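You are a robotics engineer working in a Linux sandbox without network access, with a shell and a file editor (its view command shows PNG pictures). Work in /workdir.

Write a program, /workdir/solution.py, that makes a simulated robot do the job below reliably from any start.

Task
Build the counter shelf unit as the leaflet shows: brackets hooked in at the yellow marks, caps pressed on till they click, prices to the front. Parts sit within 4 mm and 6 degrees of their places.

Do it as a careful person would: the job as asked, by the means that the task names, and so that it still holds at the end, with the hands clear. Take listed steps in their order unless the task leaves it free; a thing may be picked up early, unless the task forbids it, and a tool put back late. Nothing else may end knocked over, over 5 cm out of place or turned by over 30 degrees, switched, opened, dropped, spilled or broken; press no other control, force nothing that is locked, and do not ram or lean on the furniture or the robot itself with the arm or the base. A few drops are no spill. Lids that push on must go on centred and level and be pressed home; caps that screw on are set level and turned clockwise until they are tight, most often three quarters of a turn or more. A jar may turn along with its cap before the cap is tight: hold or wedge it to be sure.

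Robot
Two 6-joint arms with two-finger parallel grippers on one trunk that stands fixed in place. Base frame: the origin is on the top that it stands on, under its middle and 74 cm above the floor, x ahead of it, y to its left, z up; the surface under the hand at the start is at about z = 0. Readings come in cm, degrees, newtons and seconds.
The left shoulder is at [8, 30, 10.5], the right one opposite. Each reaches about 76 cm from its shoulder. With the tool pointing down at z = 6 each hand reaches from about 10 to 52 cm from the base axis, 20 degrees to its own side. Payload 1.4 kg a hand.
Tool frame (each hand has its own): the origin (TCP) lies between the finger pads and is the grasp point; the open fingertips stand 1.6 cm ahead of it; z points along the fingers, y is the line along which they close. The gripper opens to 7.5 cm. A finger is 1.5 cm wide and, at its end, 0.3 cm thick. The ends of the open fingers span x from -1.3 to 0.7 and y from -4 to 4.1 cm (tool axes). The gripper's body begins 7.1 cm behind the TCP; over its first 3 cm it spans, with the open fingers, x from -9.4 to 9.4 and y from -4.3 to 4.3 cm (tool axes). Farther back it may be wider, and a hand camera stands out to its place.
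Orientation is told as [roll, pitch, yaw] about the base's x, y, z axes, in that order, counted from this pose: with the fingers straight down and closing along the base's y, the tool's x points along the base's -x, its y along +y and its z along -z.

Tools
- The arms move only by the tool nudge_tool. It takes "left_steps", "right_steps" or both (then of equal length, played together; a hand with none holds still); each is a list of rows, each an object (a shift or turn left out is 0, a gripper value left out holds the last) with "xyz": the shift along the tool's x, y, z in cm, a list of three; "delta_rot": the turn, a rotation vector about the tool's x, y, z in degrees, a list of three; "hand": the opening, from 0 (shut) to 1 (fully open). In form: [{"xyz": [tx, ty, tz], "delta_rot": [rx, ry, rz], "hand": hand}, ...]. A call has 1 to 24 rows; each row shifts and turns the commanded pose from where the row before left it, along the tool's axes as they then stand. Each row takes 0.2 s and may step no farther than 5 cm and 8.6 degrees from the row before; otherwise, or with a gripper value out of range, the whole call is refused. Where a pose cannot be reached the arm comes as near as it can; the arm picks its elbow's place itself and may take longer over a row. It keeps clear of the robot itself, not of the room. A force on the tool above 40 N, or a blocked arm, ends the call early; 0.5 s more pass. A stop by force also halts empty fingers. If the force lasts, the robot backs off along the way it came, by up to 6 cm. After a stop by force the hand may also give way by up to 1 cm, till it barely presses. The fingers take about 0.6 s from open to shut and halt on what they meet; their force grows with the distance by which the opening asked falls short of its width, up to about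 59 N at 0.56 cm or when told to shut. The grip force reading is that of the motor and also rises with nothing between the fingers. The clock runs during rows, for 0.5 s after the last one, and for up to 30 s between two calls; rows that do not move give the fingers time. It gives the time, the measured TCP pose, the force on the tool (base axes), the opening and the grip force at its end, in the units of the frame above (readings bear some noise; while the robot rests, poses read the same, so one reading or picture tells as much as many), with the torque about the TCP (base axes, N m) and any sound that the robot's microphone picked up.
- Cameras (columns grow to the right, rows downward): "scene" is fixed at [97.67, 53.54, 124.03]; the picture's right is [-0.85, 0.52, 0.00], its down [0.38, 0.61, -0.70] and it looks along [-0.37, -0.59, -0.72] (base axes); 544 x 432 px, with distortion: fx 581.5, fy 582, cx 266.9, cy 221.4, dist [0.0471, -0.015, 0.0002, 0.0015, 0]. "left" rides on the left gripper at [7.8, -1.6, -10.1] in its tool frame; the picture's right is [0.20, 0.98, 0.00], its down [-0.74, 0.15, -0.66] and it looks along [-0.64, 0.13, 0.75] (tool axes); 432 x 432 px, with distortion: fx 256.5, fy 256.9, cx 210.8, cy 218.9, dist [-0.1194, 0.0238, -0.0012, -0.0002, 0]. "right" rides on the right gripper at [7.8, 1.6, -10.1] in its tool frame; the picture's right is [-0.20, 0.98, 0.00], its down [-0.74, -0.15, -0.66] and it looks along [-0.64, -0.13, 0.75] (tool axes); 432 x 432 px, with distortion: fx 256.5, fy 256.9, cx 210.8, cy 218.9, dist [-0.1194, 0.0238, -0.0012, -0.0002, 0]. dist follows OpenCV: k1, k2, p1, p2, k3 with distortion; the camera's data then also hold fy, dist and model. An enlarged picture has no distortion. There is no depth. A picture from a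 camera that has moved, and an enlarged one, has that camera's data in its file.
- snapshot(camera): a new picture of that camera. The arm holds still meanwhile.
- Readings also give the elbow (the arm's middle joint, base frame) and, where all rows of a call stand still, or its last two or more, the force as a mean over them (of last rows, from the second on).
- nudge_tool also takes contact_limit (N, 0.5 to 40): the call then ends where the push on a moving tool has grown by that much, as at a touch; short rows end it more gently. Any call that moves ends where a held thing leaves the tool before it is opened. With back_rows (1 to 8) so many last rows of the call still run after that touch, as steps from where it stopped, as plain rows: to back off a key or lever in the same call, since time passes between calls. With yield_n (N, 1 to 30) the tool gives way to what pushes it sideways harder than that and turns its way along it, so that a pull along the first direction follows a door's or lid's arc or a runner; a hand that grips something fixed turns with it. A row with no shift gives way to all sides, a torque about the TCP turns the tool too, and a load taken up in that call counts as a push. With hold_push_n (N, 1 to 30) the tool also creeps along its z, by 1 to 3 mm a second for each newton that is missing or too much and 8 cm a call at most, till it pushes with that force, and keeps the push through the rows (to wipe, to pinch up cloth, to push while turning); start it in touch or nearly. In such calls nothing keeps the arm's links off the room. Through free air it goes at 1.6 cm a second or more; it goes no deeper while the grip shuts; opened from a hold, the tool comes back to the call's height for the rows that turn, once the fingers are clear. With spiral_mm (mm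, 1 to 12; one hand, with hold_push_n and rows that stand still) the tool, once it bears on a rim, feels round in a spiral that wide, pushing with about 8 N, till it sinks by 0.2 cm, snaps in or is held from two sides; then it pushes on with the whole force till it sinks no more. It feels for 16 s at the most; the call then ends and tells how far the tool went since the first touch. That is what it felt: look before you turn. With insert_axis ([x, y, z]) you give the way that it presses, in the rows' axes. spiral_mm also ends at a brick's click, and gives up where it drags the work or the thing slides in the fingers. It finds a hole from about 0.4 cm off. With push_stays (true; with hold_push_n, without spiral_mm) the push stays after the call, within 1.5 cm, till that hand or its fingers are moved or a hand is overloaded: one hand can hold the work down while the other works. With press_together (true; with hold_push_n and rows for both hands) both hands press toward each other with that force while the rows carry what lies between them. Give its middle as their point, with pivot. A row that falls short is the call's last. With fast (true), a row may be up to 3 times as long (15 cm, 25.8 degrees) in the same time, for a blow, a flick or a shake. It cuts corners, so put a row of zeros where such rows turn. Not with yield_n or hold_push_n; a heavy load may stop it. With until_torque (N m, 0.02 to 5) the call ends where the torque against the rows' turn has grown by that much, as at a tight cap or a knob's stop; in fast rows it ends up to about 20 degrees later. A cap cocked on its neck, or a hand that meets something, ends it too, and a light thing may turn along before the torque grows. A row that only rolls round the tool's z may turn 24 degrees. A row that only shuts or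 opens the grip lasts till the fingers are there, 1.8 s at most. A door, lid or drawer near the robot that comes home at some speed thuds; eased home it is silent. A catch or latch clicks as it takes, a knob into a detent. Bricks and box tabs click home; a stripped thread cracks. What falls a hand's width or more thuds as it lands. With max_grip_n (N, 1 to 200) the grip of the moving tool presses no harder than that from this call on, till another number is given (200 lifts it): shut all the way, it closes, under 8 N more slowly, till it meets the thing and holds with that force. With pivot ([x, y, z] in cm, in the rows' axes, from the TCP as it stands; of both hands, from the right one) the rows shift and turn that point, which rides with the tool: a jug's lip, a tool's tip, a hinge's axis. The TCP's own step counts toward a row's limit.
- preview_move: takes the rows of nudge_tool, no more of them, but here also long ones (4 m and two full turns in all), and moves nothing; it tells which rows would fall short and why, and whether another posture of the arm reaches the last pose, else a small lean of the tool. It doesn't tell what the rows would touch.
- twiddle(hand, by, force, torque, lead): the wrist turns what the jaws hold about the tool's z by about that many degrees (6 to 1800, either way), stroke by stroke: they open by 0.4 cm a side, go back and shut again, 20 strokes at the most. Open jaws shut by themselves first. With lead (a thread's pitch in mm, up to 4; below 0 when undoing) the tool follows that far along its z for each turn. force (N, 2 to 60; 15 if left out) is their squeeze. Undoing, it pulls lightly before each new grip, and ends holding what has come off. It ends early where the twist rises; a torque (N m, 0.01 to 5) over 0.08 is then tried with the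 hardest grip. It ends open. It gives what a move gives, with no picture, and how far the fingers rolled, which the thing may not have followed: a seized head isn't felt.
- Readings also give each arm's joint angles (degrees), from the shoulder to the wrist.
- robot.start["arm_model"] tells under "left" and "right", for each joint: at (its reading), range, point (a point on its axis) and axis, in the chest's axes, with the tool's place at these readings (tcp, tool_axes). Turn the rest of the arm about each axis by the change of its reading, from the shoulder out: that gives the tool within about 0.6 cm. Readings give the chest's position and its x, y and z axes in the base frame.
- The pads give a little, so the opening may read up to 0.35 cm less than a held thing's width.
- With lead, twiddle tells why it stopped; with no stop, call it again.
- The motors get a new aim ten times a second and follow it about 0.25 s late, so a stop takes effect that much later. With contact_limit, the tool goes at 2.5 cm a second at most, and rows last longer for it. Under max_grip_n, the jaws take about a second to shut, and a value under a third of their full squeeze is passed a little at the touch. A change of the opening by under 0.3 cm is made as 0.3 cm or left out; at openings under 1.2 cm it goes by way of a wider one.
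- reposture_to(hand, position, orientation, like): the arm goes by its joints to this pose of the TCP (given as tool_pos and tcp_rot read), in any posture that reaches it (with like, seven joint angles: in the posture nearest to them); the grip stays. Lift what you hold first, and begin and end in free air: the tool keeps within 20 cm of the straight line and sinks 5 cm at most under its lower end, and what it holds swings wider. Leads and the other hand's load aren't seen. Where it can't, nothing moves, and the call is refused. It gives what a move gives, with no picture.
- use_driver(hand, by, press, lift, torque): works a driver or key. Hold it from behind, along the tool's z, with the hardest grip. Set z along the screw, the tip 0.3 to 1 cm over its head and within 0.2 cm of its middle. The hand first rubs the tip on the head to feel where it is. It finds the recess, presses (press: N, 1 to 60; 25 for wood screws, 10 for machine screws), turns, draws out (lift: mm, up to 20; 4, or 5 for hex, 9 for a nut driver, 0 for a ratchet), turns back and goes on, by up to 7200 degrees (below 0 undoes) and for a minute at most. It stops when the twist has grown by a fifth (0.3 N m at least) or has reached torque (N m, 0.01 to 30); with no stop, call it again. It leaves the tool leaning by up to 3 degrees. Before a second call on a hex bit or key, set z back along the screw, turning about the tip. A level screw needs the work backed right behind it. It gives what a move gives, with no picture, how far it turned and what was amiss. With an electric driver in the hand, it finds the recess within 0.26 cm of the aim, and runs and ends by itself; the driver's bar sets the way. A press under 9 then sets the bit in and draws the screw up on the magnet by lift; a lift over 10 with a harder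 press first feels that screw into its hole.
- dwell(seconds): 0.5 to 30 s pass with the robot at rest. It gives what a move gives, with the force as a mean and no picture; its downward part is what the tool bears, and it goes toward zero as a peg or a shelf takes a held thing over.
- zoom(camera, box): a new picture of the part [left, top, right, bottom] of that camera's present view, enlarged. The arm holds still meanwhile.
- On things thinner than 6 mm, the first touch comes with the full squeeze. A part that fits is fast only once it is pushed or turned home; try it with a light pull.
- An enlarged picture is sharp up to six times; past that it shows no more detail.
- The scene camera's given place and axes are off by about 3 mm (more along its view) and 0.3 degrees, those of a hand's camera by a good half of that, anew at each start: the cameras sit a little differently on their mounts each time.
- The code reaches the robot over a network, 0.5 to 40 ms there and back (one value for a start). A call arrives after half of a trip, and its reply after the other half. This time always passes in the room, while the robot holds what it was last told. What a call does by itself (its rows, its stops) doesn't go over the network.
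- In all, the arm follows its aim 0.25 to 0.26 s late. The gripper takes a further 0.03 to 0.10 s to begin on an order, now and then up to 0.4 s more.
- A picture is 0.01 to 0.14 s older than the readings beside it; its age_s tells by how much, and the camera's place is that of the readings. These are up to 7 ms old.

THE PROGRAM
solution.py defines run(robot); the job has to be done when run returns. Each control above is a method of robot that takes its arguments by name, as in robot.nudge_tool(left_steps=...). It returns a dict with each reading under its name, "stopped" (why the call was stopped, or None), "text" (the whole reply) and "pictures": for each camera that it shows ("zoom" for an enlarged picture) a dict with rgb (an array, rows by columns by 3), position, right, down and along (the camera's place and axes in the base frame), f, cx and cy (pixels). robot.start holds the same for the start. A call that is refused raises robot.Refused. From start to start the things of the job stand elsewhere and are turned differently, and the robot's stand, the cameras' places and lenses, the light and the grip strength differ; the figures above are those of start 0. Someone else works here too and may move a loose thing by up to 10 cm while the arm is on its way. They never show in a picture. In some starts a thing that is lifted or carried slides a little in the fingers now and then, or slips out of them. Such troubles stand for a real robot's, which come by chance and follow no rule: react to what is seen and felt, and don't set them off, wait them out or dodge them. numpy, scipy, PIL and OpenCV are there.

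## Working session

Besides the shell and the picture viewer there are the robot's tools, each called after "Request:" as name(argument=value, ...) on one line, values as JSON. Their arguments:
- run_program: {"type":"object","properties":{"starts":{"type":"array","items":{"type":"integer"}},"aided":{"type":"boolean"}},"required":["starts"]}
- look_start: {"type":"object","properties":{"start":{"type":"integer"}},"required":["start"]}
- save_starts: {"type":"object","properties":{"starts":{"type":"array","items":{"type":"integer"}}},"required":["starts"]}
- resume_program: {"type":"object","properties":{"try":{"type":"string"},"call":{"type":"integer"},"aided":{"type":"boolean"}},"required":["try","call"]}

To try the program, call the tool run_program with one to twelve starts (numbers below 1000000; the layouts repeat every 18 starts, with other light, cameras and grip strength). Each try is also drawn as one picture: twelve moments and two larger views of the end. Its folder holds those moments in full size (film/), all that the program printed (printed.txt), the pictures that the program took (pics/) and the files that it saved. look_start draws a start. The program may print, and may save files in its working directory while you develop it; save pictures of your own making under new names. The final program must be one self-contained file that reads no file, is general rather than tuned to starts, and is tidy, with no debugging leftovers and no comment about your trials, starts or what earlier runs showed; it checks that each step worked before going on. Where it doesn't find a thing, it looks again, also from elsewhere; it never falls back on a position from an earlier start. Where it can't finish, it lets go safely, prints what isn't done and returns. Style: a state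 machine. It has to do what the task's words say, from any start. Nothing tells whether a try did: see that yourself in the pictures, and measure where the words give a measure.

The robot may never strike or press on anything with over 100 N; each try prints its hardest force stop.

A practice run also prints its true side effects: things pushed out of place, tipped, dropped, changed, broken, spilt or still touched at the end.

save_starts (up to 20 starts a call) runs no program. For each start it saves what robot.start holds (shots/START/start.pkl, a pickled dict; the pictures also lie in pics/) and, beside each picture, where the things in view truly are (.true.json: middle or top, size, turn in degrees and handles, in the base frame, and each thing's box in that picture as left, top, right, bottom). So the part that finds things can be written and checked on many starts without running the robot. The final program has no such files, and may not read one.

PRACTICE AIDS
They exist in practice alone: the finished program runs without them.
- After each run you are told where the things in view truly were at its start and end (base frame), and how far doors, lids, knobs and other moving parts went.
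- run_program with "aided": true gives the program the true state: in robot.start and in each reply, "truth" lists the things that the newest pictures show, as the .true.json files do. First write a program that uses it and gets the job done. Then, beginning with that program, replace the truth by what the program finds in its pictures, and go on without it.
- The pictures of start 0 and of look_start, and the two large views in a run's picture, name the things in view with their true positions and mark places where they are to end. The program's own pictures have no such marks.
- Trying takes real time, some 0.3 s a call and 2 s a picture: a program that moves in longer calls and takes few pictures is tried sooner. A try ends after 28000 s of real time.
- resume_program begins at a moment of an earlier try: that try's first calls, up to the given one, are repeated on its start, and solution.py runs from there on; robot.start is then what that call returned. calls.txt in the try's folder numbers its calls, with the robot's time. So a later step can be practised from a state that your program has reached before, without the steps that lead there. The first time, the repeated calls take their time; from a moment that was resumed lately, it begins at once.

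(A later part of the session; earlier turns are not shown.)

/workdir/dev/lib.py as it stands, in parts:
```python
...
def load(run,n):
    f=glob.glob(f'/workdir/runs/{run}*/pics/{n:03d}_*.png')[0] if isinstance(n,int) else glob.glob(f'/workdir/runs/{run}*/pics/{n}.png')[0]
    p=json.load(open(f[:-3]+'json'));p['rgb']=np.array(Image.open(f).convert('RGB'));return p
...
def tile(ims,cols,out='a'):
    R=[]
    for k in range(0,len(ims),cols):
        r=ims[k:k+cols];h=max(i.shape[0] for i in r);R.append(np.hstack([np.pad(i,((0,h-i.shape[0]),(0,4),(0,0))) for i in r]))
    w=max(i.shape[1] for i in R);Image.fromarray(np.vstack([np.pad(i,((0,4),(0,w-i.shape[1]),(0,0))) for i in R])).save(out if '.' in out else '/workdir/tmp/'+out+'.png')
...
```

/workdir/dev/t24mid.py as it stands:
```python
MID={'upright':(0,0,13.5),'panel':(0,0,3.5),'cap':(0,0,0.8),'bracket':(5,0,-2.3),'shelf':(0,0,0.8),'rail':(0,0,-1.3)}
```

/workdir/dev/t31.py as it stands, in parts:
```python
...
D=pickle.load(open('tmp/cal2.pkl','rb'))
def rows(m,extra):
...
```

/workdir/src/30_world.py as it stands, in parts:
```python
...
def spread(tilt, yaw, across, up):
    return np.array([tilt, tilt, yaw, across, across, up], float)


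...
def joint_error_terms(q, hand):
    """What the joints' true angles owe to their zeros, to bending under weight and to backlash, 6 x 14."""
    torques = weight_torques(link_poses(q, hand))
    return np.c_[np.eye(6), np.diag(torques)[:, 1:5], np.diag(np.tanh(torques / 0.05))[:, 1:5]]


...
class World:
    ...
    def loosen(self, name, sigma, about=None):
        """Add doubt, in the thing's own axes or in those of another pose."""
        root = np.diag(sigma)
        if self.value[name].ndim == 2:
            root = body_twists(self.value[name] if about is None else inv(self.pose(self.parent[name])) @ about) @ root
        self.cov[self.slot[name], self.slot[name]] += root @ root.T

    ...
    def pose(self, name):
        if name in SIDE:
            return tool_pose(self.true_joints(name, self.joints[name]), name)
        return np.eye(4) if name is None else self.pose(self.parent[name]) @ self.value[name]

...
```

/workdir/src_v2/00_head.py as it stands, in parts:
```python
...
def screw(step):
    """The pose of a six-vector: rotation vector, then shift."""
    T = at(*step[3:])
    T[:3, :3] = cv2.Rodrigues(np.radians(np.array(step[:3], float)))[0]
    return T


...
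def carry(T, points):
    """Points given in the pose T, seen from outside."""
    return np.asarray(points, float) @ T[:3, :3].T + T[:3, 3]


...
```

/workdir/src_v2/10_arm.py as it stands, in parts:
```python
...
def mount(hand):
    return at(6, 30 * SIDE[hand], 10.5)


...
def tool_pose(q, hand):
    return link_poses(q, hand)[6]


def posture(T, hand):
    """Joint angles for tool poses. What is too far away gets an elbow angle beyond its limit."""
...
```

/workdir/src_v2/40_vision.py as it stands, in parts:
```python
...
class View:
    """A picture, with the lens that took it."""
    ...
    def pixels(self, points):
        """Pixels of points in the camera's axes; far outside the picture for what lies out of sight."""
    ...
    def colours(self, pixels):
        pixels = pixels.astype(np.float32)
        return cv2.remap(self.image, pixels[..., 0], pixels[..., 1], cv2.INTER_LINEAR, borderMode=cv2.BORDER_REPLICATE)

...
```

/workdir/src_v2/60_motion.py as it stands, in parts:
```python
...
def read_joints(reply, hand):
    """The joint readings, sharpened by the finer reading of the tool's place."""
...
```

```bash
cd /workdir && cat dev/har.py dev/rec.py dev/t25.py dev/t30.py dev/aid.py dev/ck.py dev/ed.py; cat lg lr tr v
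```

```text
# development harness: logging, checkpoints, resume
import lib
from aid import *
import traceback
OPT=dict(truth=False,stop=lambda job,state:False,fits=True,moves=True,recover=True)
class Count:
    def __init__(s,robot,n): s.__dict__.update(robot=robot,n=n,truth={})
    def __getattr__(s,k):
        f=getattr(s.robot,k)
        if k in('start','Refused'): return f
        def g(**kw):
            s.n+=1;r=f(**kw)
            if k=='zoom': s.truth[s.n]=r.get('truth')
            extra=[l[:200] for l in r['text'].split('\n') if l and 'joints allow' not in l and 'stop' not in l[:8] and not l.startswith(('time_s','left_','right_','chest','truth','picture'))] if k not in('zoom','snapshot') else []
            if r['stopped'] or extra: print('  !',s.n,r['stopped'],extra)
            return r
        return g
J=[None]
def f2(v): return ' '.join('%.2f'%x for x in np.ravel(v))
def patch():
    fit0,rec0=lib.fit,lib.recognise;S=[]
    def fit(*a,**k): S.append(fit0(*a,**k));return S[-1]
    fs=lambda:' '.join('%.0f/%.0f'%tuple(100*x) if x[1] else '%.0f'%(100*x[0]) for x in S)
    def recognise(w,views,names,*a,**kw):
        S.clear();w0=copy.deepcopy(w);who=names[0] if len(names)==1 else views[0].camera;before=w.pose(who);ok=rec0(w,views,names,*a,**kw);n=J[0].robot.n
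        if OPT.get('quiet') or not S: return ok
        if len(names)==1 or S and ((len(S)>1 and S[0][0]) or 0<S[0][0]<.8) or OPT.get('all'): print('  see',n,who,fs(),'moved '+f2(unscrew(inv(before)@w.pose(who))) if ok else 'FAILED')
        if OPT['fits'] and (len(names)==1 or n<45): tile([overlay(w,v,kit(w),1.3) for v in views],3,'v%03d.jpg'%n)
        return ok
    lib.fit,lib.recognise=fit,recognise
    g0=Rig.glide
    def glide(s,hand,T,*a,**kw):
        r=g0(s,hand,T,*a,**kw);E=s.world.pose(hand)
        if OPT['moves'] and sys._getframe(1).f_code.co_name not in OPT.get('mute',('settle','slide','back_up','let_go','advance','seat')): print('   gl',s.robot.n,sys._getframe(1).f_code.co_name,hand[0],'err',f2((E-T)[:3,3]),'|',f2(T[:3,:3]@unscrew(inv(T)@E)[:3]),'F',wrench(s,hand)[:3].round(),'' if kw.get('push') is None else kw['push'][3:].round(1))
        if sys._getframe(1).f_code.co_name in('advance','seat'): show(s,sys._getframe(1).f_code.co_name[:3])
        return r
    f0=Hands.feel
    def feel(s,n,g,d,F,W): f0(s,n,g,d,F,W);show(s,'w%.2f'%W)
    Hands.feel=feel
    def show(s,lab):
            n=s.todo[0];print('   ',lab,s.robot.n,'F%.1f'%norm(s.push.get(s.world.parent[n],np.zeros(6))[3:]),'part',f2(unscrew(inv(way_of(s.world,n)[-1])@s.world.pose(n))[[3,4,5]]),'|',' '.join('%.1f'%x for x in unscrew(inv(way_of(s.world,n)[-1])@s.world.pose(n))[:3]))
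    Rig.glide=glide
    l0=Eyes.look
    def look(s,name,cameras,points=None,size=1.):
        n=s.robot.n;w=copy.deepcopy(s.world);w.cov=w.cov.astype(np.float32);t=time.process_time()
        try: l0(s,name,cameras,points,size)
        finally: pickle.dump(dict(w=w,name=name,cameras=cameras,size=size,n=n,truth=[s.robot.truth.pop(k,None) for k in range(n+1,s.robot.n+1)],state=sys._getframe(1).f_code.co_name,cpu=time.process_time()-t),open('l%04d.pkl'%n,'wb'))
    Eyes.look=look
    p0=Rig.grip
    def grip(s,hand,o):
        p0(s,hand,o)
        if o==0: print('  grip',s.robot.n,hand,s.world.opening[hand],s.reply[hand+'_grasp_force'])
    Rig.grip=grip
    s0=Eyes.search
    def search(s,cam,members,*a):
        S.clear();r=s0(s,cam,members,*a);n=next(iter(members));print('  search',s.robot.n,cam,n,fs()[:60],xyy(s.world.pose(n)) if r else 'NONE');return r
    Eyes.search=search
    r0=Hands.reach
    def reach(s,hand,name,grasp,*a,**k):
        G=GRASPS[kind_of(name)];print('  reach',hand,name,G.rows[np.abs(G.poses-grasp).sum((1,2)).argmin()],posture(s.world.pose(name)@grasp,hand).round());return r0(s,hand,name,grasp,*a,**k)
    Hands.reach=reach
def key(reply): return 'st_%.1f_%s.pkl'%(reply['time_s'],'_'.join('%.0f'%v for v in reply['right_tool_pos']))
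def go(robot,**opt):
    OPT.update(opt);patch()
    if robot.start['time_s']>0:
        f=glob.glob('/workdir/runs/%s/**/c%d_*.pkl'%OPT['resume'],recursive=True);f=sorted(f,key=lambda x:int(x.split('_')[-2]))[OPT.get('nth',-1)]
        job=Job.__new__(Job);d,name,n=pickle.load(open(f,'rb'));job.__dict__.update(d);job.robot=Count(robot,n);state=getattr(job,OPT.get('state',name))
        print('resumed',f,robot.start['time_s'],job.reply['time_s']);job.take(robot.start)
    else:
        job=Job(Count(robot,0));state=job.survey
        if OPT['truth']: Job.find_kit=lambda s:from_truth(s.world,which(robot))
    J[0]=job;k=0;seen=[]
    if 'first' in OPT: OPT['first'](job)
    while state:
        k+=1;print('==',job.robot.n,state.__name__,job.todo[:1],'t%.0f cpu%.0f'%(job.reply['time_s'],time.process_time()),flush=True)
        d={a:b for a,b in job.__dict__.items() if a!='robot'};d['reply']={a:b for a,b in job.reply.items() if a!='pictures'}
        for v in job.lens.values(): v.rgb=v.image=None
        pickle.dump((d,state.__name__,job.robot.n),open('c%d_%d_%s.pkl'%(job.robot.n,k,state.__name__.replace('_','')),'wb'))
        seen.append((state.__name__,len(job.todo)))
        if OPT['stop'](job,state.__name__): break
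        try: state=job.attempt(state) if OPT['recover'] else state()
        except Exception: print('FAILED',[(f.name,f.lineno) for f in traceback.extract_tb(sys.exc_info()[2])][1:],repr(sys.exc_info()[1]));break
    print('END',job.todo,job.faults)
    if 'last' in OPT: OPT['last'](job)
import sys
from t22 import *
from t24mid import MID
MID['base']=(0,0,2.55)
_P={}
def pics(run):
    if run not in _P:
        calls=[int(l.split()[0]) for l in open(f'/workdir/runs/{run}/calls.txt') if l.split()[-1] in('zoom','snapshot')]
        fs=sorted((f for f in glob.glob(f'/workdir/runs/{run}/pics/*.png') if '/000_' not in f),key=lambda f:int(f.split('/')[-1].split('_')[0]))
        assert len(calls)==len(fs),(len(calls),len(fs));_P[run]=dict(zip(calls,fs))
    return _P[run]
def view(run,call,cam):
    f=pics(run)[call];p=json.load(open(f[:-3]+'json'));p['rgb']=np.array(Image.open(f).convert('RGB'));v=View(cam+' camera',p);v.given=campose(p);return v
def looks(run):
    for f in sorted(glob.glob(f'/workdir/runs/{run}/l[0-9]*.pkl')):
        d=pickle.load(open(f,'rb'));d['w'].cov=d['w'].cov.astype(float);yield d
def to_truth(w,truth):
    for root in [n for n in kit(w) if w.parent[n] is None]:
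        A,B,Y=[],[],[]
        for n in [root]+w.riders(root):
            T=[t for t in truth if KIND.get(t['name'])==kind_of(n)]
            if T:
                p=carry(w.pose(n),MID[kind_of(n)]);t=min(T,key=lambda t:norm(t['centre']-p))
                if norm(t['centre']-p)<1.7: A.append(p[0]+1j*p[1]);B.append(t['centre'][0]+1j*t['centre'][1]);Y.append((t['yaw']-yaw_of(w.pose(n))+45)%90-45)
        if not A: w.value.pop(root) if not w.riders(root) else None;continue
        A,B=np.array(A),np.array(B);a=np.angle(((B-B.mean())*(A-A.mean()).conj()).sum()+30*np.exp(1j*np.radians(Y[0])))
        w.value[root]=at(B.mean().real,B.mean().imag)@turn(2,np.degrees(a))@at(-A.mean().real,-A.mean().imag)@w.value[root]
from t22 import *
from t24mid import MID
def things(x): return x if isinstance(x,list) else x.get('things',[])
def held_errors(run,w,upto=700):
    E={h:[] for h in SIDE}
    for f in sorted(glob.glob(f'runs/{run}/l[0-9]*.pkl')):
        d=pickle.load(open(f,'rb'));o=d['w'];n=d['name'];h=o.parent[n]
        if d['n']>upto: break
        T=[t for x in d['truth'] if x for t in things(x) if KIND.get(t['name'])==kind_of(n)]
        if h in SIDE and T:
            p=carry(tool_pose(w.true_joints(h,o.joints[h])-w.value[h+' play'],h)@o.value[n],MID[kind_of(n)]);E[h].append(min(norm(np.array(t['centre'])-p) for t in T))
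    return ' '.join('%s %.2f'%(h[0],np.median(e)) for h,e in E.items() if e)
def sd(w,n):
    B=inv(body_twists(w.pose(n)))@w.frame(n)[1];return np.sqrt(np.diag(B@w.cov@B.T).clip(0))[2:5].round(2)
for st in sys.argv[1:]:
    run='050_start'+st;j=first(run,'calibrate');w=j.world;old=copy.deepcopy(w)
    zs=[f for f in sorted(glob.glob(f'runs/{run}/pics/0[0-9][0-9]_*.png')) if '000_' not in f];zs=list(itertools.takewhile(lambda f:'zoom' in f,zs))
    P=[load(run,int(f.split('/')[-1][:3])) for f in zs];C=campose(P[0])
    w.put('scene camera',C,spread(.3,.3,.3,.6))
    for h in SIDE: w.put(h+' camera',HAND_CAMERA[h],spread(0.2,0.2,0.15,0.25),h)
    for n in kit(w):
        if w.parent[n]: w.put(n,HOMES[n][1],spread(0.7,0.3,0.05,0.02),w.parent[n])
        else:
            T=old.pose(n);r=carry(C@inv(old.pose('scene camera')),T[:3,3])-C[:3,3];p=C[:3,3]+r*(T[2,3]-C[2,3])/r[2];h,d=STANCE.get(kind_of(n),(0,spread(0,2,.5,0)))
            w.put(n,at(p[0],p[1],h)@turn(2,yaw_of(T)),d*(2.5 if n=='rack' else 1))
    for p in P[-5:]*2: j.align(View('scene camera',p))
    d=pickle.load(open(sorted(glob.glob(f'runs/{run}/l[0-9]*.pkl'))[0],'rb'));tb=[t for x in d['truth'] for t in things(x) if 'base' in t['name']][0]['centre']
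    err=lambda:'%s %s'%((w.pose('base')[:2,3]-tb[:2]).round(2),sd(w,'base'))
    a=err();S.clear()
    if hasattr(j,'doubt_all'): j.doubt_all(1)
    for h,q,v in list(shots(run))[:8]:
        w.joints[OTHER[h]]=REST[OTHER[h]];w.fade(h+' play',0,PLAY);w.joints[h]=q;j.align(v)
    print(st,a,'->',err(),[int(100*s[0]) for s in S],held_errors(run,w),flush=True)
from rec import *
D={}
for run in ('051_start12','051_start15'):
    w0,M=pickle.load(open(f'runs/{run}/cal.pkl','rb'))
    for h,J,C,n,order in M:
        w=copy.deepcopy(w0);w.joints=J;w.cov[:]=0;v=view(run,n,h)
        for x in kit(w): w.loosen(x,spread(0,.05,.03,0) if w.parent[x] is None else spread(.7,.2,.04,.02))
        w.put(h+' camera',C,spread(.7,.7,.4,.4));s=fit0(w,[v],kit(w))[0];C=w.pose(h+' camera');B=inv(body_twists(C))@w.frame(h+' camera')[1];P=B@w.cov@B.T
        if s>.8 and np.sqrt(np.trace(P[3:,3:]))<.15: D.setdefault((run,h),[]).append((h,J[h],C,P,n,order))
print({k:len(v) for k,v in D.items()});pickle.dump(D,open('tmp/cal2.pkl','wb'))
# development only: a world from the true places
from lib import *
KIND={'shelf unit base':'base','slotted upright':'upright','back panel':'panel','shelf bracket':'bracket','small shelf':'shelf','price rail':'rail','post cap':'cap'}
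def truth_things(start):
    out=[]
    for c in ('scene','left','right'):
        for t in json.load(open(f'/workdir/shots/{start%18}/pics/000_{c}.true.json'))['things']:
            if t['name'] in KIND and not any(u['centre']==t['centre'] for u in out): out.append(t)
    return out
LEAF=[(-1.7,1.9,-1.6),(0,.7,-.5),(-3.3,-1.9,-.7),(1.4,-.5,-.1),(1,-.8,-1.1),(1.1,-1.8,-.2),(-1,2,-3.5),(-1.1,.3,1.2),(3.2,-.6,-1),(1.1,-1.6,1.4),(-2.5,2,-1.9),(-1.3,.6,.3),(-2.6,2.5,4),(-3.1,1.9,-6.7),(-1,-1.1,-2.6),(-1.6,2.9,2.5),(-3,.4,-.5),(-4.3,-1.9,-5.4)]
def from_truth(w,start):
    T={}
    for t in truth_things(start): T.setdefault(KIND[t['name']],[]).append(at(*t['centre'][:2])@turn(2,t['yaw']-90))
    for k in T: T[k].sort(key=lambda M:-M[1,3])
    w.put('base',T['base'][0],spread(0,.3,.05,0))
    w.put('rack',T['panel'][-1]@turn(2,-90)@at(0,9),spread(0,.3,.1,0))
    w.put('tray',T['bracket'][-1]@at(-5,11.35),spread(0,.3,.1,0))
    for n,(par,H) in HOMES.items(): w.put(n,H,spread(1,.3,.05,.02),par)
    for k,M in enumerate(T['shelf']): w.put(f'shelf {k+1}',M@at(z=1.45),spread(0.2,1,.4,0.1))
    for k,M in enumerate((T.get('cap',[])*2)[:2]): w.put(f'cap {k+1}',M@at(z=.5),spread(0,0,.1,0))
    K=w.pose('rack')@at(-8.7,-26.6);K=at(*K[:2,3])
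    for n,M in dict(leaflet=K@at(-9.5,-36)@at(*LEAF[start%18][:2])@turn(2,LEAF[start%18][2]),pole=at(),clutter=K@at(10,62),wall=at(),**{'mount '+h:flat(mount(h)) for h in SIDE}).items(): w.put(n,M,np.zeros(6))
def kit(w): return [n for n in w.things() if kind_of(n) not in ('leaflet','pole','clutter','wall','mount')]
def lookq(rig,h,space,tgt,dist,rng,n=3000,margin=7,clear=4):
    d=unit(rng.normal(size=(n,3)));d[:,2]=np.abs(d[:,2]);eye=tgt+d*dist
    x=unit(np.cross(d,rng.normal(size=(n,3))));T=np.tile(np.eye(4),(n,1,1));T[:,:3,0]=x;T[:,:3,2]=-d;T[:,:3,1]=np.cross(-d,x);T[:,:3,3]=eye
    q=posture(T@turn(0,-20)@inv(HAND_CAMERA[h]),h);q=q[joint_margin(q)>margin][:200]
    if len(q): q=q[space.clearance(q,clear)>=clear]
    return q
def which(robot):
    p=robot.start['pictures']['scene']['position']
    return min(range(18),key=lambda s:norm(p-pickle.load(open(f'/workdir/shots/{s}/start.pkl','rb'))['pictures']['scene']['position']))
def world(st):
    s=pickle.load(open(f'/workdir/shots/{st}/start.pkl','rb'));w=Rig(type('R',(),{'start':s})).world;from_truth(w,st);return w
def poly(name,T):
    s=shape_of(name);return carry(T,[(s.low[0],s.low[1],0),(s.high[0],s.low[1],0),(s.high[0],s.high[1],0),(s.low[0],s.high[1],0)])[:,:2]
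def draw(w,name='',s=3,way=()):
    im=np.full((75*s,120*s,3),255,np.uint8)
    px=lambda P:np.c_[(25-P[:,1])*s,(65-P[:,0])*s].astype(np.int32)
    for T in way: cv2.polylines(im,[px(poly('base',T))],True,(200,200,255),1,cv2.LINE_AA)
    for n in w.things():
        if n not in('wall','clutter'): cv2.polylines(im,[px(poly(n,w.pose(n)))],True,(0,0,200) if n=='base' else (0,0,0),1,cv2.LINE_AA)
    cv2.fillPoly(im,[px(carry(w.pose('base'),[(-7.5,-12.4,0),(-4.9,-12.4,0),(-4.9,12.4,0),(-7.5,12.4,0)]))],(0,0,200));cv2.putText(im,name,(5,15),0,.45,(200,0,0))
    return im
def xyy(T): return '(%.1f %.1f %.1f)'%(T[0,3],T[1,3],yaw_of(T))
def wrench(rig,h): return np.r_[rig.reply[h+'_contact_force'],rig.reply[h+'_ft_torque']]
def why(w,h,T,opening,ignore=()):
    s=Space(w,h,opening,ignore,alone=True);q=posture(T,h);c,r=place_balls(s.balls,link_poses(q,h))
    lab=[(k,tuple(b[:3].round(1).tolist())) for k,B in s.balls.items() for b in B]
    o=sorted((round(float((d:=shape_of(n).distance(carry(inv(w.pose(n)),c))-r).min()),2),n,lab[d.argmin()]) for n in w.things() if n not in ignore and w.parent[n]!=h)
    return q.round(),round(float(joint_margin(q))),o[:2]
def built(st,upto,site=None):
    S={}
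    for c in 'abcd': S.update(pickle.load(open(f'/workdir/tmp/site{c}.pkl','rb')))
    w=world(st);site=S[st][0] if site is None else site;sh=shifts_needed(w,site[None])[0];w.value['base']=site
    for (n,d),s in zip(ASIDE.items(),sh): w.value[n]=w.value[n]@at(*np.multiply(d,min(s,4)))
    for name in STEPS:
        if name==upto: break
        w.value[name],w.parent[name]=way_of(w,name)[-1],None
    return w
from aid import *
def ck(run,call,nth=-1):
    f=sorted(glob.glob(f'/workdir/runs/{run}*/c{call}_*.pkl'),key=lambda x:int(x.split('_')[-2]))[nth]
    job=Job.__new__(Job);job.__dict__.update(pickle.load(open(f,'rb'))[0]);return job
import glob
def sub(mod,*pairs):
    f=glob.glob(f'/workdir/src/{mod}*')[0] if mod[0].isdigit() else '/workdir/'+mod
    s=open(f).read()
    for a,b in zip(pairs[::2],pairs[1::2]):
        if isinstance(a,tuple):
            i=s.index(a[0]);j=s.index(a[1],i+1) if a[1] else len(s);s=s[:i]+b+s[j:]
        else:
            assert s.count(a)==1,(s.count(a),a);s=s.replace(a,b)
    open(f,'w').write(s)
#!/bin/bash
# usage: lg [run]  prints the log
d=$(ls -d /workdir/runs/${1}* | tail -1); echo $d; cut -c1-220 $d/log.txt
#!/bin/bash
# usage: lr run from to [width]
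./lg $1 | awk -v a=$2 -v b=$3 '/^== /{n=$2} n>=a && n<b' | tr -d "[]'" | sed 's/  */ /g' | cut -c1-${4:-140}
#!/bin/bash
# usage: tr run  prints troubles
for d in /workdir/runs/${1}*; do echo "## $(basename $d)"; awk '/^==/{s=$2" "$4" "$5} /^[a-zA-Z]/||/^  !/||/search/{ if(!/search/||s!~/^0 /) if (!/heard: snap/) print s": "$0}' $d/log.txt | tr -d "[]'" | cut -c1-${3:-170} | head -n ${2:-25}; done
#!/usr/bin/env python
import sys,glob
sys.path.insert(0,'/workdir/dev')
from PIL import Image
import numpy as np
d=glob.glob('/workdir/runs/%s*'%sys.argv[1])[0];ims=[]
for a in sys.argv[2:]:
    f=sorted(glob.glob(f'{d}/v{int(a):03d}*.jpg'))[0] if a.isdigit() else sorted(glob.glob(f'{d}/{a}*'))[0]
    ims.append(Image.open(f).convert('RGB'))
x=y=h=0;pos=[]
for i in ims:
    if x and x+i.width>1750: x=0;y+=h;h=0
    pos.append((x,y));x+=i.width;h=max(h,i.height)
W=Image.new('RGB',(max(p[0]+i.width for p,i in zip(pos,ims)),y+h))
for p,i in zip(pos,ims): W.paste(i,p)
s=min(1,(1.1e6/W.width/W.height)**.5);W.resize((int(W.width*s),int(W.height*s)),Image.LANCZOS).save('/workdir/tmp/a.png')
```

```bash
cd /workdir && cat dev/mock.py; cd /workdir && PYTHONPATH=dev python dev/t31.py none 'mount!' ; python - <<'E'
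import pickle,numpy as np,glob
np.set_printoptions(precision=3,suppress=True,linewidth=200)
for s in (12,15,0):
    d=pickle.load(open(f'shots/{s}/start.pkl','rb'))
    print(s,d['chest position'],d['chest axes'])
    for h in ('left','right'):
        m=d['arm_model'][h]
        if s!=0: print(h, m if h=='left' else '')
E
```

```text
# development only: the plan run through without physics or pictures
import sys,lib,traceback
from aid import *
lib.fit=lambda *a,**k:np.ones(2)
class Mock(Job):
    rows=0
    def anchor(s,h,q): s.world.joints[h]=s.order[h]=q
    def play(s,h,P):
        s.rows+=len(P)+2.5;q=s.aim
        for k in range(3): q=q+s.aim-s.world.true_joints(h,q)
        s.world.joints[h]=s.order[h]=np.clip(q,LOW,HIGH)
    def follow(s,h,path,*a,**k): s.aim=path[-1];return Job.follow(s,h,path,*a,**k)
    def grip(s,h,o): s.world.opening[h]=o
    def take_hold(s,h,name,g): s.world.opening[h]=GRASPS[kind_of(name)].width(g)
    def zoom(s,*a,**k): s.pics+=1
    snapshot=zoom
    def align(s,*a,**k): return True
    def take_stock(s): pass
    def call(s,*a,**k): pass
    def seat(s): s.clicked=True;return Job.seat(s)
    def find_kit(s): from_truth(s.world,s.st)
if __name__=='__main__':
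  for st in map(int,sys.argv[1:]):
    job=Mock(type('R',(),{'start':pickle.load(open(f'/workdir/shots/{st}/start.pkl','rb')),'Refused':KeyError}));job.st=st;job.pics=0;state=job.survey;t=time.process_time();log=''
    while state:
        log+={'pick':' '+''.join(x[0] for x in ''.join(job.todo[:1]).split()),'hand_over':'+','move_base':'M','clear_way':'C','back_up':'B','return_rack':' R'}.get(state.__name__,'')
        try: state=job.attempt(state)
        except Trouble as e: log+=f' {[(f.name,f.lineno) for f in traceback.extract_tb(sys.exc_info()[2])][1:]}: {e}';pickle.dump(job.world,open('/workdir/tmp/mock%d.pkl'%st,'wb'));break
    print(st,log,job.faults,'| %.0f s, %d pics, cpu %.0f'%(job.rows*.2,job.pics,time.process_time()-t),flush=True)
12 [-0.01, 0.01, 10.5] [[1.0, 0.0, 0.0], [0.0, 1.0, 0.0], [0.0, 0.0, 1.0]]
left {'at': [0.5, 25.39, 0.0, 76.7, 78.73, 89.37, 0.5], 'range': [[-148.0, 173.0], [-88.0, 118.0], [0.0, 0.0], [2.0, 175.0], [-88.0, 88.0], [2.0, 178.0], [-118.0, 118.0]], 'point': [[6.0, 30.0, -4.09], [8.0, 29.98, 0.0], [8.0, 29.98, 0.0], [19.32, 29.88, 23.85], [44.53, 29.66, 24.59], [48.38, 29.63, 17.13], [44.38, 29.62, 13.66]], 'axis': [[0.0, 0.0, -1.0], [0.0088, 1.0, 0.0], [0.0, 0.0, 0.0], [0.0088, 1.0, 0.0], [0.0088, 1.0, 0.0], [0.9999, -0.0088, -0.0143], [0.0144, 0.0108, 0.9998]], 'slides': [False, False, False, False, False, False, False], 'tcp': [39.79, 29.48, 0.62], 'tool_axes': [[-0.9999, 0.0001, 0.0144], [-0.0001, 0.9999, -0.0108], [-0.0144, -0.0108, -0.9998]]}
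right 
15 [-0.0, 0.0, 10.51] [[1.0, 0.0, 0.0], [0.0, 1.0, 0.0], [0.0, 0.0, 1.0]]
left {'at': [0.52, 25.47, 0.0, 73.6, 81.75, 89.66, 0.59], 'range': [[-148.0, 173.0], [-88.0, 118.0], [0.0, 0.0], [2.0, 175.0], [-88.0, 88.0], [2.0, 178.0], [-118.0, 118.0]], 'point': [[6.0, 30.0, -4.09], [8.0, 29.98, 0.0], [8.0, 29.98, 0.0], [19.35, 29.88, 23.84], [44.49, 29.65, 25.9], [48.34, 29.62, 18.44], [44.34, 29.63, 14.97]], 'axis': [[0.0, 0.0, -1.0], [0.0091, 1.0, 0.0], [0.0, 0.0, 0.0], [0.0091, 1.0, 0.0], [0.0091, 1.0, 0.0], [0.9999, -0.0091, -0.0143], [0.0144, 0.0058, 0.9999]], 'slides': [False, False, False, False, False, False, False], 'tcp': [39.75, 29.55, 1.94], 'tool_axes': [[-0.9999, -0.0012, 0.0144], [-0.0013, 1.0, -0.0058], [-0.0144, -0.0058, -0.9999]]}
right 
0 [0.02, -0.01, 10.5] [[1.0, 0.0, 0.0], [0.0, 1.0, 0.0], [0.0, 0.0, 1.0]]Traceback (most recent call last):
  File "/workdir/dev/t31.py", line 1, in <module>
    from rec import *
  File "/workdir/dev/rec.py", line 1, in <module>
    from t22 import *
  File "/workdir/dev/t22.py", line 2, in <module>
    from ck import *
  File "/workdir/dev/ck.py", line 1, in <module>
    from aid import *
  File "/workdir/dev/aid.py", line 2, in <module>
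    from lib import *
  File "/workdir/dev/lib.py", line 5, in <module>
    exec(compile(open(_f).read(),_f,'exec'))
    ~~~~^^^^^^^^^^^^^^^^^^^^^^^^^^^^^^^^^^^^
  File "/workdir/src/00_head.py", line 7, in <module>
    import cv2
ModuleNotFoundError: No module named 'cv2'
```

```bash
cd /workdir && echo $PYTHONPATH; python dev/t31.py none 'mount!' ; cat dev/t22.py dev/t29.py dev/t28.py
```

```text
none 8489 0.39/0.83 0.75/1.03 1.00/0.78 0.33/0.57
mount! 1053 0.13/0.32 0.20/0.39 0.19/0.40 0.17/0.29
[[ 0.1  -1.4   0.   -0.35  0.22  0.03]
 [-0.03 -0.9   0.    1.52  0.76 -0.24]
 [-0.1  -0.47  0.   -1.58 -0.12 -0.01]
 [-0.05 -1.02  0.    0.23 -0.15 -0.24]]
import sys;sys.path.insert(0,'/workdir/dev')
from ck import *
import lib
def shots(run):
    for f in sorted(glob.glob(f'/workdir/runs/{run}/pics/0*_[rl]*.png'))[:12]:
        if '/000_' in f: continue
        p=json.load(open(f[:-3]+'json'));p['rgb']=np.array(Image.open(f).convert('RGB'));h=f.split('_')[-1][:-4]
        yield h,posture(campose(p)@inv(HAND_CAMERA[h]),h),View(h+' camera',p)
def first(run,state):
    f=sorted(glob.glob(f'/workdir/runs/{run}/c*_{state}.pkl'),key=lambda x:int(x.split('_')[-2]))[0]
    job=Job.__new__(Job);job.__dict__.update(pickle.load(open(f,'rb'))[0]);return job
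S=[];fit0=lib.fit
def fit_(*a,**k): S.append(fit0(*a,**k));return S[-1]
lib.fit=fit_
Q=np.array([0,10,90,60,0,0.])
if __name__=='__main__':
  for st in sys.argv[1:]:
    run='050_start'+st;j=first(run,'calibrate');w=j.world;ims=[]
    for h,q,v in list(shots(run))[:8]:
        w.joints[OTHER[h]]=REST[OTHER[h]];w.fade(h+' play',0,PLAY);w.joints[h]=q;S.clear();t=time.time();j.align(v)
        print(st,h[0],q.round(),[int(100*s[0]) for s in S],(w.true_joints(h,Q)-Q).round(1),np.sqrt(np.diag(w.cov)[w.slot[h+' error']][:6]).round(1),'%.1fs'%(time.time()-t));ims.append(overlay(w,v,kit(w),1))
    tile(ims,4)
from rec import *
D={}
for st in (102,103,105,106,108,110,111):
    for m in pickle.load(open(f'tmp/cam{st}.pkl','rb')): D.setdefault((st,m[0]),[]).append(m)
def rows(m,extra):
    h,q,C,P=m[:4];E=joint_error_terms(q,h);L=link_poses(q+E@JOINT_ERROR+x0[:6],h);C0=L[6]@HAND_CAMERA[h];B=inv(body_twists(C0));Jq=B@joint_twists(L)
    A=[Jq@E,np.eye(6)];S=[JOINT_ERROR_SPREAD,spread(.2,.2,.15,.25)]
    if 'scale' in extra: A+=[Jq*np.radians(q-[0,10,90,40,0,0])];S+=[np.ones(6)*1.]
    if 'mount' in extra: A+=[B@body_twists(mount(h))];S+=[spread(.5,0,.5,.5)]
    if 'links' in extra: A+=[B@body_twists(l)[:,3:] for l in L[:5]];S+=[np.ones(15)*.2]
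    if 'tilts' in extra: A+=[B@body_twists(l)[:,:3] for l in L[:5]];S+=[np.ones(15)*.3]
    if 'sin' in extra: A+=[Jq*np.sin(np.radians(q)),Jq*np.cos(np.radians(q))];S+=[np.ones(12)*1.]
    if 'sin2' in extra: A+=[Jq*np.sin(2*np.radians(q)),Jq*np.cos(2*np.radians(q))];S+=[np.ones(12)*.5]
    return np.hstack(A),np.concatenate(S),unscrew(inv(C0)@C)+Jq@x0[:6],Jq@(P+np.diag(PLAY**2))@Jq.T+np.diag([.1,.1,.1,.05,.05,.05])**2,inv(body_twists(L[6]))@body_twists(C0)
if __name__=='__main__':
  for extra in sys.argv[1:]:
    out=[];ll=0;X=[]
    for key,M in D.items():
        x0=np.zeros(6)
        for it in range(2):
            R=[rows(m,extra) for m in M];S=R[0][1];W=[inv(np.linalg.cholesky(r[3])) for r in R];A=np.vstack([w@r[0]*S for w,r in zip(W,R)]);y=np.concatenate([w@r[2] for w,r in zip(W,R)])
            H=A.T@A+np.eye(len(S));z=np.linalg.solve(H,A.T@y);x0=z*S
        e=np.array([r[4]@(r[2]-r[0]@x0) for r in R]);out.append('%.2f/%.2f'%(np.sqrt((e[:,3:]**2).sum(1).mean()),np.sqrt((e[:,:3]**2).sum(1).mean())));ll+=((y-A@z)**2).sum()+z@z+np.linalg.slogdet(H)[1];X.append(x0[20:])
    print(extra,'%.0f'%ll,' '.join(out))
    if extra.endswith('!'): print(np.array(X))
from rec import *
for st in sys.argv[1:]:
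    run='050_start'+st;M=[]
    for d in looks(run):
        for k,h in enumerate(d['cameras']):
            if h=='scene' or d['n']>1000 or any(m[0]==h and np.abs(m[1]-d['w'].joints[h]).max()<2 for m in M): continue
            w=copy.deepcopy(d['w']);to_truth(w,d['truth'][k]);w.cov[:]=0;names=[n for n in kit(w) if w.parent[n] not in SIDE]
            for n in names: w.loosen(n,spread(0,.2,.04,0) if w.parent[n] is None else spread(.2,.3,.04,.02))
            w.loosen(h+' play',np.ones(6)*.8);P0=w.cov[w.slot[h+' play'],w.slot[h+' play']].copy();x0=w.value[h+' play'].copy();v=view(run,d['n']+1+k,h);s=fit0(w,[v],names)[0]
            if s>.86:
                P=w.cov[w.slot[h+' play'],w.slot[h+' play']];M.append((h,w.joints[h],w.pose(h+' camera'),P,d['n'],sum(WEIGHTS[kind_of(n)] for n in w.riders(h)),d['state'],v.given))
    pickle.dump(M,open(f'tmp/cam{st}.pkl','wb'));print(st,len(M))
```

```bash
cd /workdir && cat > dev/t33.py <<'E'
import t31
from t31 import *
for key,M in D.items():
    t31.x0=np.zeros(6);h=key[1]
    for it in range(3):
        R=[rows(m,'mount') for m in M];S=R[0][1];W=[inv(np.linalg.cholesky(r[3])) for r in R];A=np.vstack([w@r[0]*S for w,r in zip(W,R)]);y=np.concatenate([w@r[2] for w,r in zip(W,R)])
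        H=A.T@A+np.eye(len(S));z=np.linalg.solve(H,A.T@y);t31.x0=x=z*S
    print(key,len(M),'\n err',(x[:14]+JOINT_ERROR).round(2),'\n sd ',(np.sqrt(np.diag(inv(H)))*S).round(2),'\n cam',x[14:20].round(2),'mount',x[20:].round(2))
    Mt=mount(h)@screw(x[20:])@inv(mount(h))
    for p in [(40,30,11),(25,30,5),(52,30,5),(35,0,5),(35,55,5),(35,30,25)]:
        T=at(p[0],p[1]*SIDE[h],p[2])@DOWN;q=posture(T,h);U=tool_pose(q+joint_error_terms(q,h)@(JOINT_ERROR+x[:14]),h)
        print('  ',p,(U-T)[:3,3].round(2),(Mt@U-T)[:3,3].round(2))
E
python dev/t33.py
```

```text
('051_start12', 'right') 28 
 err [ 0.59  0.51 -0.23 -1.23  2.27  1.63  0.04  0.06  0.25  0.38  0.28  0.19  0.09  0.14] 
 sd  [0.05 0.1  0.24 0.16 0.07 0.21 0.01 0.04 0.11 0.2  0.07 0.1  0.08 0.06 0.05 0.13 0.15 0.04 0.02 0.03 0.06 0.08 0.   0.03 0.02 0.06] 
 cam [-0.03 -0.02  0.04 -0.08  0.01 -0.2 ] mount [ 0.1  -1.4   0.   -0.35  0.22  0.03]
   (40, 30, 11) [ 0.34 -0.18 -0.83] [-0.01  0.04  0.04]
   (25, 30, 5) [ 0.21 -0.33 -0.46] [-0.   -0.11  0.04]
   (52, 30, 5) [ 0.06 -0.06 -1.24] [-0.14  0.17 -0.09]
   (35, 0, 5) [ 0.28  0.07 -1.14] [ 0.08  0.3  -0.34]
   (35, 55, 5) [ 0.03 -0.22 -0.82] [-0.18  0.01 -0.12]
   (35, 30, 25) [ 0.7  -0.23 -0.67] [-0.   -0.03  0.08]
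('051_start12', 'left') 32 
 err [ 0.71 -0.09  0.23  2.92  3.5  -0.17  0.07  0.04  0.46  0.43  0.29  0.21  0.21  0.12] 
 sd  [0.06 0.11 0.25 0.21 0.08 0.2  0.01 0.04 0.12 0.22 0.06 0.1  0.1  0.06 0.04 0.13 0.15 0.04 0.03 0.04 0.07 0.08 0.   0.03 0.04 0.05] 
 cam [-0.16  0.16  0.12  0.05  0.03  0.08] mount [-0.03 -0.9   0.    1.52  0.76 -0.24]
   (40, 30, 11) [-1.59 -0.63 -0.32] [-0.07  0.13 -0.04]
   (25, 30, 5) [-1.73 -0.81 -0.01] [-0.12 -0.06  0.02]
   (52, 30, 5) [-1.79 -0.48 -0.72] [-0.18  0.27 -0.26]
   (35, 0, 5) [-1.58  0.71 -0.41] [ 0.03  1.47 -0.2 ]
   (35, 55, 5) [-1.08 -1.53 -0.63] [ 0.54 -0.78 -0.44]
   (35, 30, 25) [-1.25 -0.69 -0.16] [0.04 0.08 0.04]
('051_start15', 'right') 25 
 err [-0.49 -0.3  -0.49 -3.73 -1.7  -0.85  0.04  0.02  0.25  0.28  0.26  0.19  0.16  0.14] 
 sd  [0.06 0.12 0.27 0.21 0.08 0.21 0.01 0.04 0.11 0.2  0.07 0.1  0.09 0.07 0.05 0.13 0.15 0.05 0.02 0.03 0.08 0.09 0.   0.04 0.03 0.07] 
 cam [-0.22  0.06  0.    0.06 -0.35  0.05] mount [-0.1  -0.47  0.   -1.58 -0.12 -0.01]
   (40, 30, 11) [ 1.57  0.12 -0.31] [-0.01  0.   -0.02]
   (25, 30, 5) [ 1.59  0.25 -0.18] [ 0.06  0.12 -0.02]
   (52, 30, 5) [ 1.31  0.02 -0.56] [-0.23 -0.11 -0.18]
   (35, 0, 5) [ 1.08  1.07 -0.25] [-0.46  0.93 -0.06]
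   (35, 55, 5) [ 1.32 -0.86 -0.38] [-0.22 -0.99 -0.09]
   (35, 30, 25) [ 1.59  0.17 -0.27] [-0.12  0.07 -0.03]
('051_start15', 'left') 35 
 err [ 0.5   0.25 -0.39  0.43  1.12  3.93  0.06  0.03  0.35  0.45  0.12  0.19  0.15  0.14] 
 sd  [0.05 0.09 0.23 0.16 0.06 0.2  0.01 0.03 0.1  0.21 0.06 0.1  0.09 0.06 0.04 0.13 0.15 0.04 0.03 0.03 0.07 0.06 0.   0.03 0.03 0.05] 
 cam [-0.01  0.02  0.09 -0.1   0.2   0.2 ] mount [-0.05 -1.02  0.    0.23 -0.15 -0.24]
   (40, 30, 11) [-0.24  0.27 -0.45] [-0.02  0.12 -0.08]
   (25, 30, 5) [-0.3   0.14 -0.12] [ 0.03 -0.01 -0.03]
   (52, 30, 5) [-0.56  0.37 -0.89] [-0.22  0.22 -0.32]
   (35, 0, 5) [-0.22  0.55 -0.6 ] [ 0.12  0.4  -0.3 ]
   (35, 55, 5) [-0.3   0.08 -0.62] [ 0.04 -0.07 -0.37]
   (35, 30, 25) [-0.04  0.23 -0.33] [-0.06  0.1  -0.05]
```

```bash
cd /workdir && cat dev/t32.py dev/lib.py; grep -n "posture(\|link_poses(\|tool_pose(\|joint_margin(\|mount(" src/*.py | wc -l
```

```text
from rec import *
ims=[]
for run in ('051_start12','051_start15'):
    w0,M=pickle.load(open(f'runs/{run}/cal.pkl','rb'))
    for h in SIDE:
        e=np.array([unscrew(inv(tool_pose(J[h],h)@HAND_CAMERA[h])@view(run,n,h).given) for hh,J,C,n,o in M if hh==h]);print(e.mean(0),e.std(0))
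    v=View('scene camera',load(run,'000_scene'));w=w0;s=pickle.load(open(f'shots/{run[9:]}/start.pkl','rb'));w.joints={h:read_joints(s,h) for h in SIDE}
    w.loosen('scene camera',spread(.3,.3,.3,.5));print(fit0(w,[v],kit(w)));im=overlay(w,v,None,4,balls=True)
    for h in SIDE:
        p=(4*v.pixels(carry(inv(w.pose('scene camera')),mount(h)[:3,3]))).astype(int);ims.append(im[max(p[1]-120,0):p[1]+180,p[0]-150:p[0]+150])
tile(ims,4)
import os
os.environ.setdefault('OMP_NUM_THREADS','1');os.environ.setdefault('OPENBLAS_NUM_THREADS','1')
import glob,json,pickle,time
for _f in sorted(glob.glob('/workdir/src/*.py')):
    exec(compile(open(_f).read(),_f,'exec'))
    if _f.endswith('20_shape.py') and not os.path.exists('/workdir/src/25_parts.py'): exec(compile(open('/workdir/dev/cad.py').read(),'/workdir/dev/cad.py','exec'))
from PIL import Image
np.set_printoptions(precision=2,suppress=True,linewidth=170)
def campose(p): return axes_pose(p['position'],p['right'],p['down'],p['along'])
def load(run,n):
    f=glob.glob(f'/workdir/runs/{run}*/pics/{n:03d}_*.png')[0] if isinstance(n,int) else glob.glob(f'/workdir/runs/{run}*/pics/{n}.png')[0]
    p=json.load(open(f[:-3]+'json'));p['rgb']=np.array(Image.open(f).convert('RGB'));return p
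def overlay(w,v,names=None,s=1.5,gamma=0.7,balls=False,spacing=4):
    im=cv2.resize((255*(v.rgb/255.)**gamma).astype(np.uint8),None,fx=s,fy=s,interpolation=cv2.INTER_CUBIC)
    o=Outline(w,v,names or w.things(),spacing)
    if len(o.points):
        pl,we=v.steps_across(o.pixels,o.normals,4);ok=(we*np.exp(-.5*(pl/o.blur[:,None])**2)).max(1)>0.15
        for p,k in zip(o.pixels,ok): cv2.circle(im,tuple(((p+.5)*s*16-8).astype(int).tolist()),12,(0,255,0) if k else (255,0,0),-1,cv2.LINE_AA,4)
    if balls:
        for h in w.joints:
            c,r=place_balls(arm_balls(h,w.opening[h]),link_poses(w.true_joints(h,w.joints[h]),h));c=carry(inv(w.pose(v.camera)),c)
            for x,rr in zip(c,r):
                if x[2]>rr+2:
                    a=unit(np.cross(x,(0,1,0.)));b=unit(np.cross(x,a));t=np.linspace(0,6.283,24)[:,None]
                    cv2.polylines(im,[(v.pixels(x+rr*(a*np.cos(t)+b*np.sin(t)))*s).astype(np.int32)],True,(255,255,0),1,cv2.LINE_AA)
    return im
def tile(ims,cols,out='a'):
    R=[]
    for k in range(0,len(ims),cols):
        r=ims[k:k+cols];h=max(i.shape[0] for i in r);R.append(np.hstack([np.pad(i,((0,h-i.shape[0]),(0,4),(0,0))) for i in r]))
    w=max(i.shape[1] for i in R);Image.fromarray(np.vstack([np.pad(i,((0,4),(0,w-i.shape[1]),(0,0))) for i in R])).save(out if '.' in out else '/workdir/tmp/'+out+'.png')
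def short(res): return ' '.join('%s:%d/%.2f'%(k.replace(' ',''),*v) for k,v in res.items() if v[0])
42
```

```bash
cd /workdir && cat > dev/t32.py <<'E'
from rec import *
ims=[]
for run in ('051_start12','051_start15'):
    w,M=pickle.load(open(f'runs/{run}/cal.pkl','rb'))
    v=View('scene camera',load(run,'000_scene'));s=pickle.load(open(f'shots/{run[9:]}/start.pkl','rb'));w.joints={h:read_joints(s,h) for h in SIDE}
    w.loosen('scene camera',spread(.3,.3,.3,.5));print(fit0(w,[v],kit(w)))
    for h in SIDE:
        g=box(np.arange(-2,14,1/16),30*SIDE[h]+np.arange(-13,13,1/16),(.5,)).reshape(256,416,3)
        im=(255*(v.colours(v.pixels(carry(inv(w.pose('scene camera')),g)))/255)**.6).astype(np.uint8)
        cv2.rectangle(im,(48,int(4.2*16)),(368,int(11.8*16)),(0,255,0),1);ims.append(im)
tile(ims,2)
E
python dev/t32.py
```

```text
[0.97 0.  ]
[0.95 0.  ]
```

View /workdir/tmp/a.png

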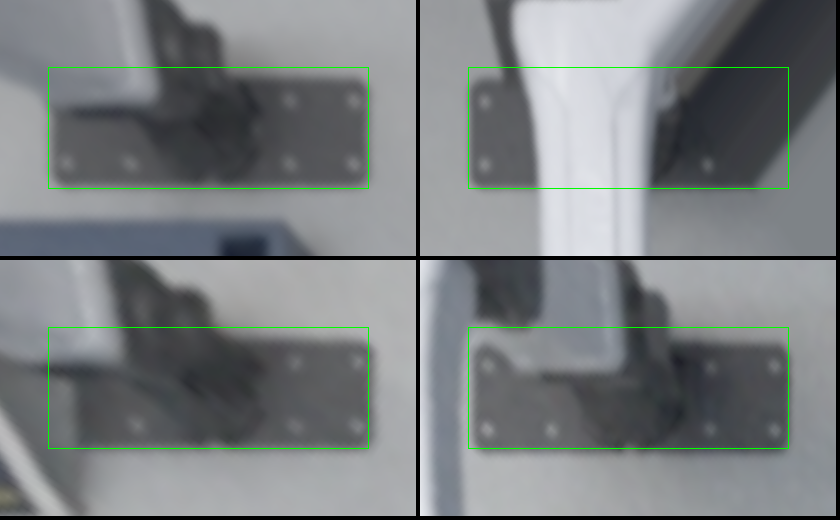

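```bash
cd /workdir && grep -h -B2 "robot's body" runs/050_*/log.txt | grep -v "^--" | cut -c1-230 | head -50; cat > dev/t34.py <<'E'
from ck import *
for st in (103,102,105):
    S=np.array([[pickle.load(open(f,'rb'))[0]['sag'][h] for h in SIDE] for f in sorted(glob.glob(f'runs/050_start{st}/c*_*.pkl'),key=lambda x:int(x.split('_')[-2]))[2:90]])
    for k in (0,1): print(st,np.percentile(S[:,k],3,0),np.median(S[:,k],0),np.percentile(S[:,k],97,0))
E
python dev/t34.py
```

```text
   gl 94 reach r err 0.02 -0.06 -0.08 | -0.25 0.11 0.08 F [-1.  0. -0.] 
  grip 95 right 4.48 58.9
  ! 96 None ["right hand out of reach, approached as far as the arm can: row 4 (row 4: the arm would meet the robot's body; short by 0.4 cm and 1.0 degrees)"]
   gl 86 reach r err -0.06 0.00 0.04 | -0.24 0.14 0.17 F [-0.  0.  1.] 
  grip 87 right 4.49 50.7
  ! 90 None ["right hand out of reach, approached as far as the arm can: row 1 (row 1: the arm would meet the robot's body; short by 0.4 cm and 1.0 degrees)"]
   gl 102 reach r err -0.08 0.09 0.03 | -0.07 0.17 0.50 F [0. 0. 2.] 
  grip 103 right 4.49 51.3
  ! 104 None ["right hand out of reach, approached as far as the arm can: row 3 (row 3: the arm would meet the robot's body; short by 1.4 cm and 3.0 degrees)"]
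   gl 117 reach r err -0.02 -0.02 -0.02 | -0.12 0.23 0.13 F [-0. -2.  1.] 
  grip 118 right 4.49 50.8
  ! 119 None ["right hand out of reach, approached as far as the arm can: row 3 (row 3: the arm would meet the robot's body; short by 2.8 cm and 7.0 degrees)"]
   gl 132 reach r err 0.04 0.01 0.03 | -0.27 0.09 0.05 F [0. 0. 0.] 
  grip 133 right 4.49 51.0
  ! 134 None ["right hand out of reach, approached as far as the arm can: row 3 (row 3: the arm would meet the robot's body; short by 1.2 cm and 3.0 degrees)"]
   gl 147 reach r err 0.01 -0.01 -0.03 | 0.03 0.06 0.05 F [-0. -1. -0.] 
  grip 148 right 4.49 50.9
  ! 149 None ["right hand out of reach, approached as far as the arm can: row 3 (row 3: the arm would meet the robot's body; short by 1.0 cm and 3.0 degrees)"]
   gl 164 reach r err 0.02 -0.03 -0.04 | 0.02 0.04 0.19 F [0. 1. 0.] 
  grip 165 right 4.49 50.8
  ! 166 None ["right hand out of reach, approached as far as the arm can: row 3 (row 3: the arm would meet the robot's body; short by 1.1 cm and 3.0 degrees)"]
   gl 180 reach r err 0.01 0.00 0.08 | -0.10 0.02 0.06 F [-1.  1.  0.] 
  grip 181 right 4.49 51.6
  ! 182 None ["right hand out of reach, approached as far as the arm can: row 3 (row 3: the arm would meet the robot's body; short by 1.1 cm and 3.0 degrees)"]
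   gl 194 reach r err 0.10 0.12 0.06 | -0.07 0.12 0.04 F [-0. -0.  1.] 
  grip 195 right 4.5 51.0
  ! 196 None ["right hand out of reach, approached as far as the arm can: row 3 (row 3: the arm would meet the robot's body; short by 1.0 cm and 3.0 degrees)"]
   gl 86 reach r err -0.01 0.04 0.04 | -0.26 0.17 0.27 F [-1.  1.  1.] 
  grip 87 right 4.48 59.0
  ! 89 None ["right hand out of reach, approached as far as the arm can: row 2 (row 2: the arm would meet the robot's body; short by 2.3 cm and 6.0 degrees)"]
   gl 133 reach l err -0.10 -0.12 0.11 | -0.30 0.23 -0.11 F [ 0. -1. -1.] 
  grip 134 left 4.48 59.1
  ! 143 None ["left hand out of reach, approached as far as the arm can: row 2 (row 2: the arm would meet the robot's body; short by 0.7 cm and 1.0 degrees)"]
   gl 88 reach r err -0.07 0.08 0.03 | 0.11 0.00 0.03 F [-1. -0.  0.] 
  grip 89 right 4.5 58.9
  ! 94 None ["right hand out of reach, approached as far as the arm can: row 2 (row 2: the arm would meet the robot's body; short by 1.2 cm and 2.0 degrees)"]
   gl 88 reach r err 0.11 0.15 0.02 | 0.14 -0.02 0.30 F [-1. -0.  1.] 
  grip 89 right 4.49 50.0
  ! 96 None ["right hand out of reach, approached as far as the arm can: row 6 (row 6: the arm would meet the robot's body; short by 1.5 cm and 4.0 degrees)"]
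   gl 111 reach l err -0.13 -0.01 0.11 | -0.32 -0.00 -0.00 F [ 0. -1. -0.] 
  grip 112 left 4.49 49.6
  ! 122 None ["left hand out of reach, approached as far as the arm can: row 2 (row 2: the arm would meet the robot's body; short by 0.8 cm and 2.0 degrees)"]
  see 108 base 99/90 moved 0.09 0.09 0.00 -0.06 0.01 -0.06
  see 110 base 98/92 moved 0.27 -0.20 -0.23 0.13 -0.02 0.03
  ! 111 None ["right hand out of reach, approached as far as the arm can: row 3 (row 3: the arm would meet the robot's body; short by 0.8 cm and 0.0 degrees)"]
   gl 124 reach l err -0.02 -0.12 0.20 | -0.33 -0.11 0.03 F [0. 0. 0.] 
  grip 125 left 4.48 51.2
  ! 138 None ["left hand out of reach, approached as far as the arm can: row 3 (row 3: the arm would meet the robot's body; short by 0.7 cm and 2.0 degrees)"]
  see 195 base 98/97 moved -0.04 -0.07 0.01 0.02 -0.03 -0.01
   gl 196 reach l err 0.05 -0.01 0.06 | -0.11 -0.12 -0.14 F [ 0.  1. -1.] 
103 [-0.65 -0.76 -0.69 -0.69 -0.57 -0.39] [-0.13 -0.01 -0.17 -0.05 -0.18 -0.06] [0.16 0.42 0.82 0.34 0.35 0.32]
103 [-0.01 -0.56 -0.56 -1.4  -0.04 -0.18] [ 0.41 -0.05  0.02  0.02  0.49  0.3 ] [1.94 0.39 0.51 0.92 1.6  1.3 ]
102 [-0.27 -0.47 -0.55 -0.5  -0.37 -0.29] [-0.06 -0.14 -0.15  0.02  0.02 -0.04] [0.45 0.33 0.42 0.45 0.46 0.18]
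102 [ 0.06 -0.36 -0.41 -1.8   0.08 -0.91] [ 0.33  0.54 -0.23 -0.1   0.32  0.15] [1.05 0.57 0.25 0.18 1.31 0.65]
105 [-0.45 -0.89 -0.83 -0.23 -0.43 -0.35] [ 0.   -0.16 -0.09  0.3  -0.08  0.13] [0.68 0.55 0.79 0.86 0.39 0.53]
105 [-0.18 -0.66 -0.67 -1.11 -0.1  -0.31] [ 0.1   0.07 -0.28  0.15  0.16  0.1 ] [0.59 0.45 0.08 0.58 0.94 0.83]
```

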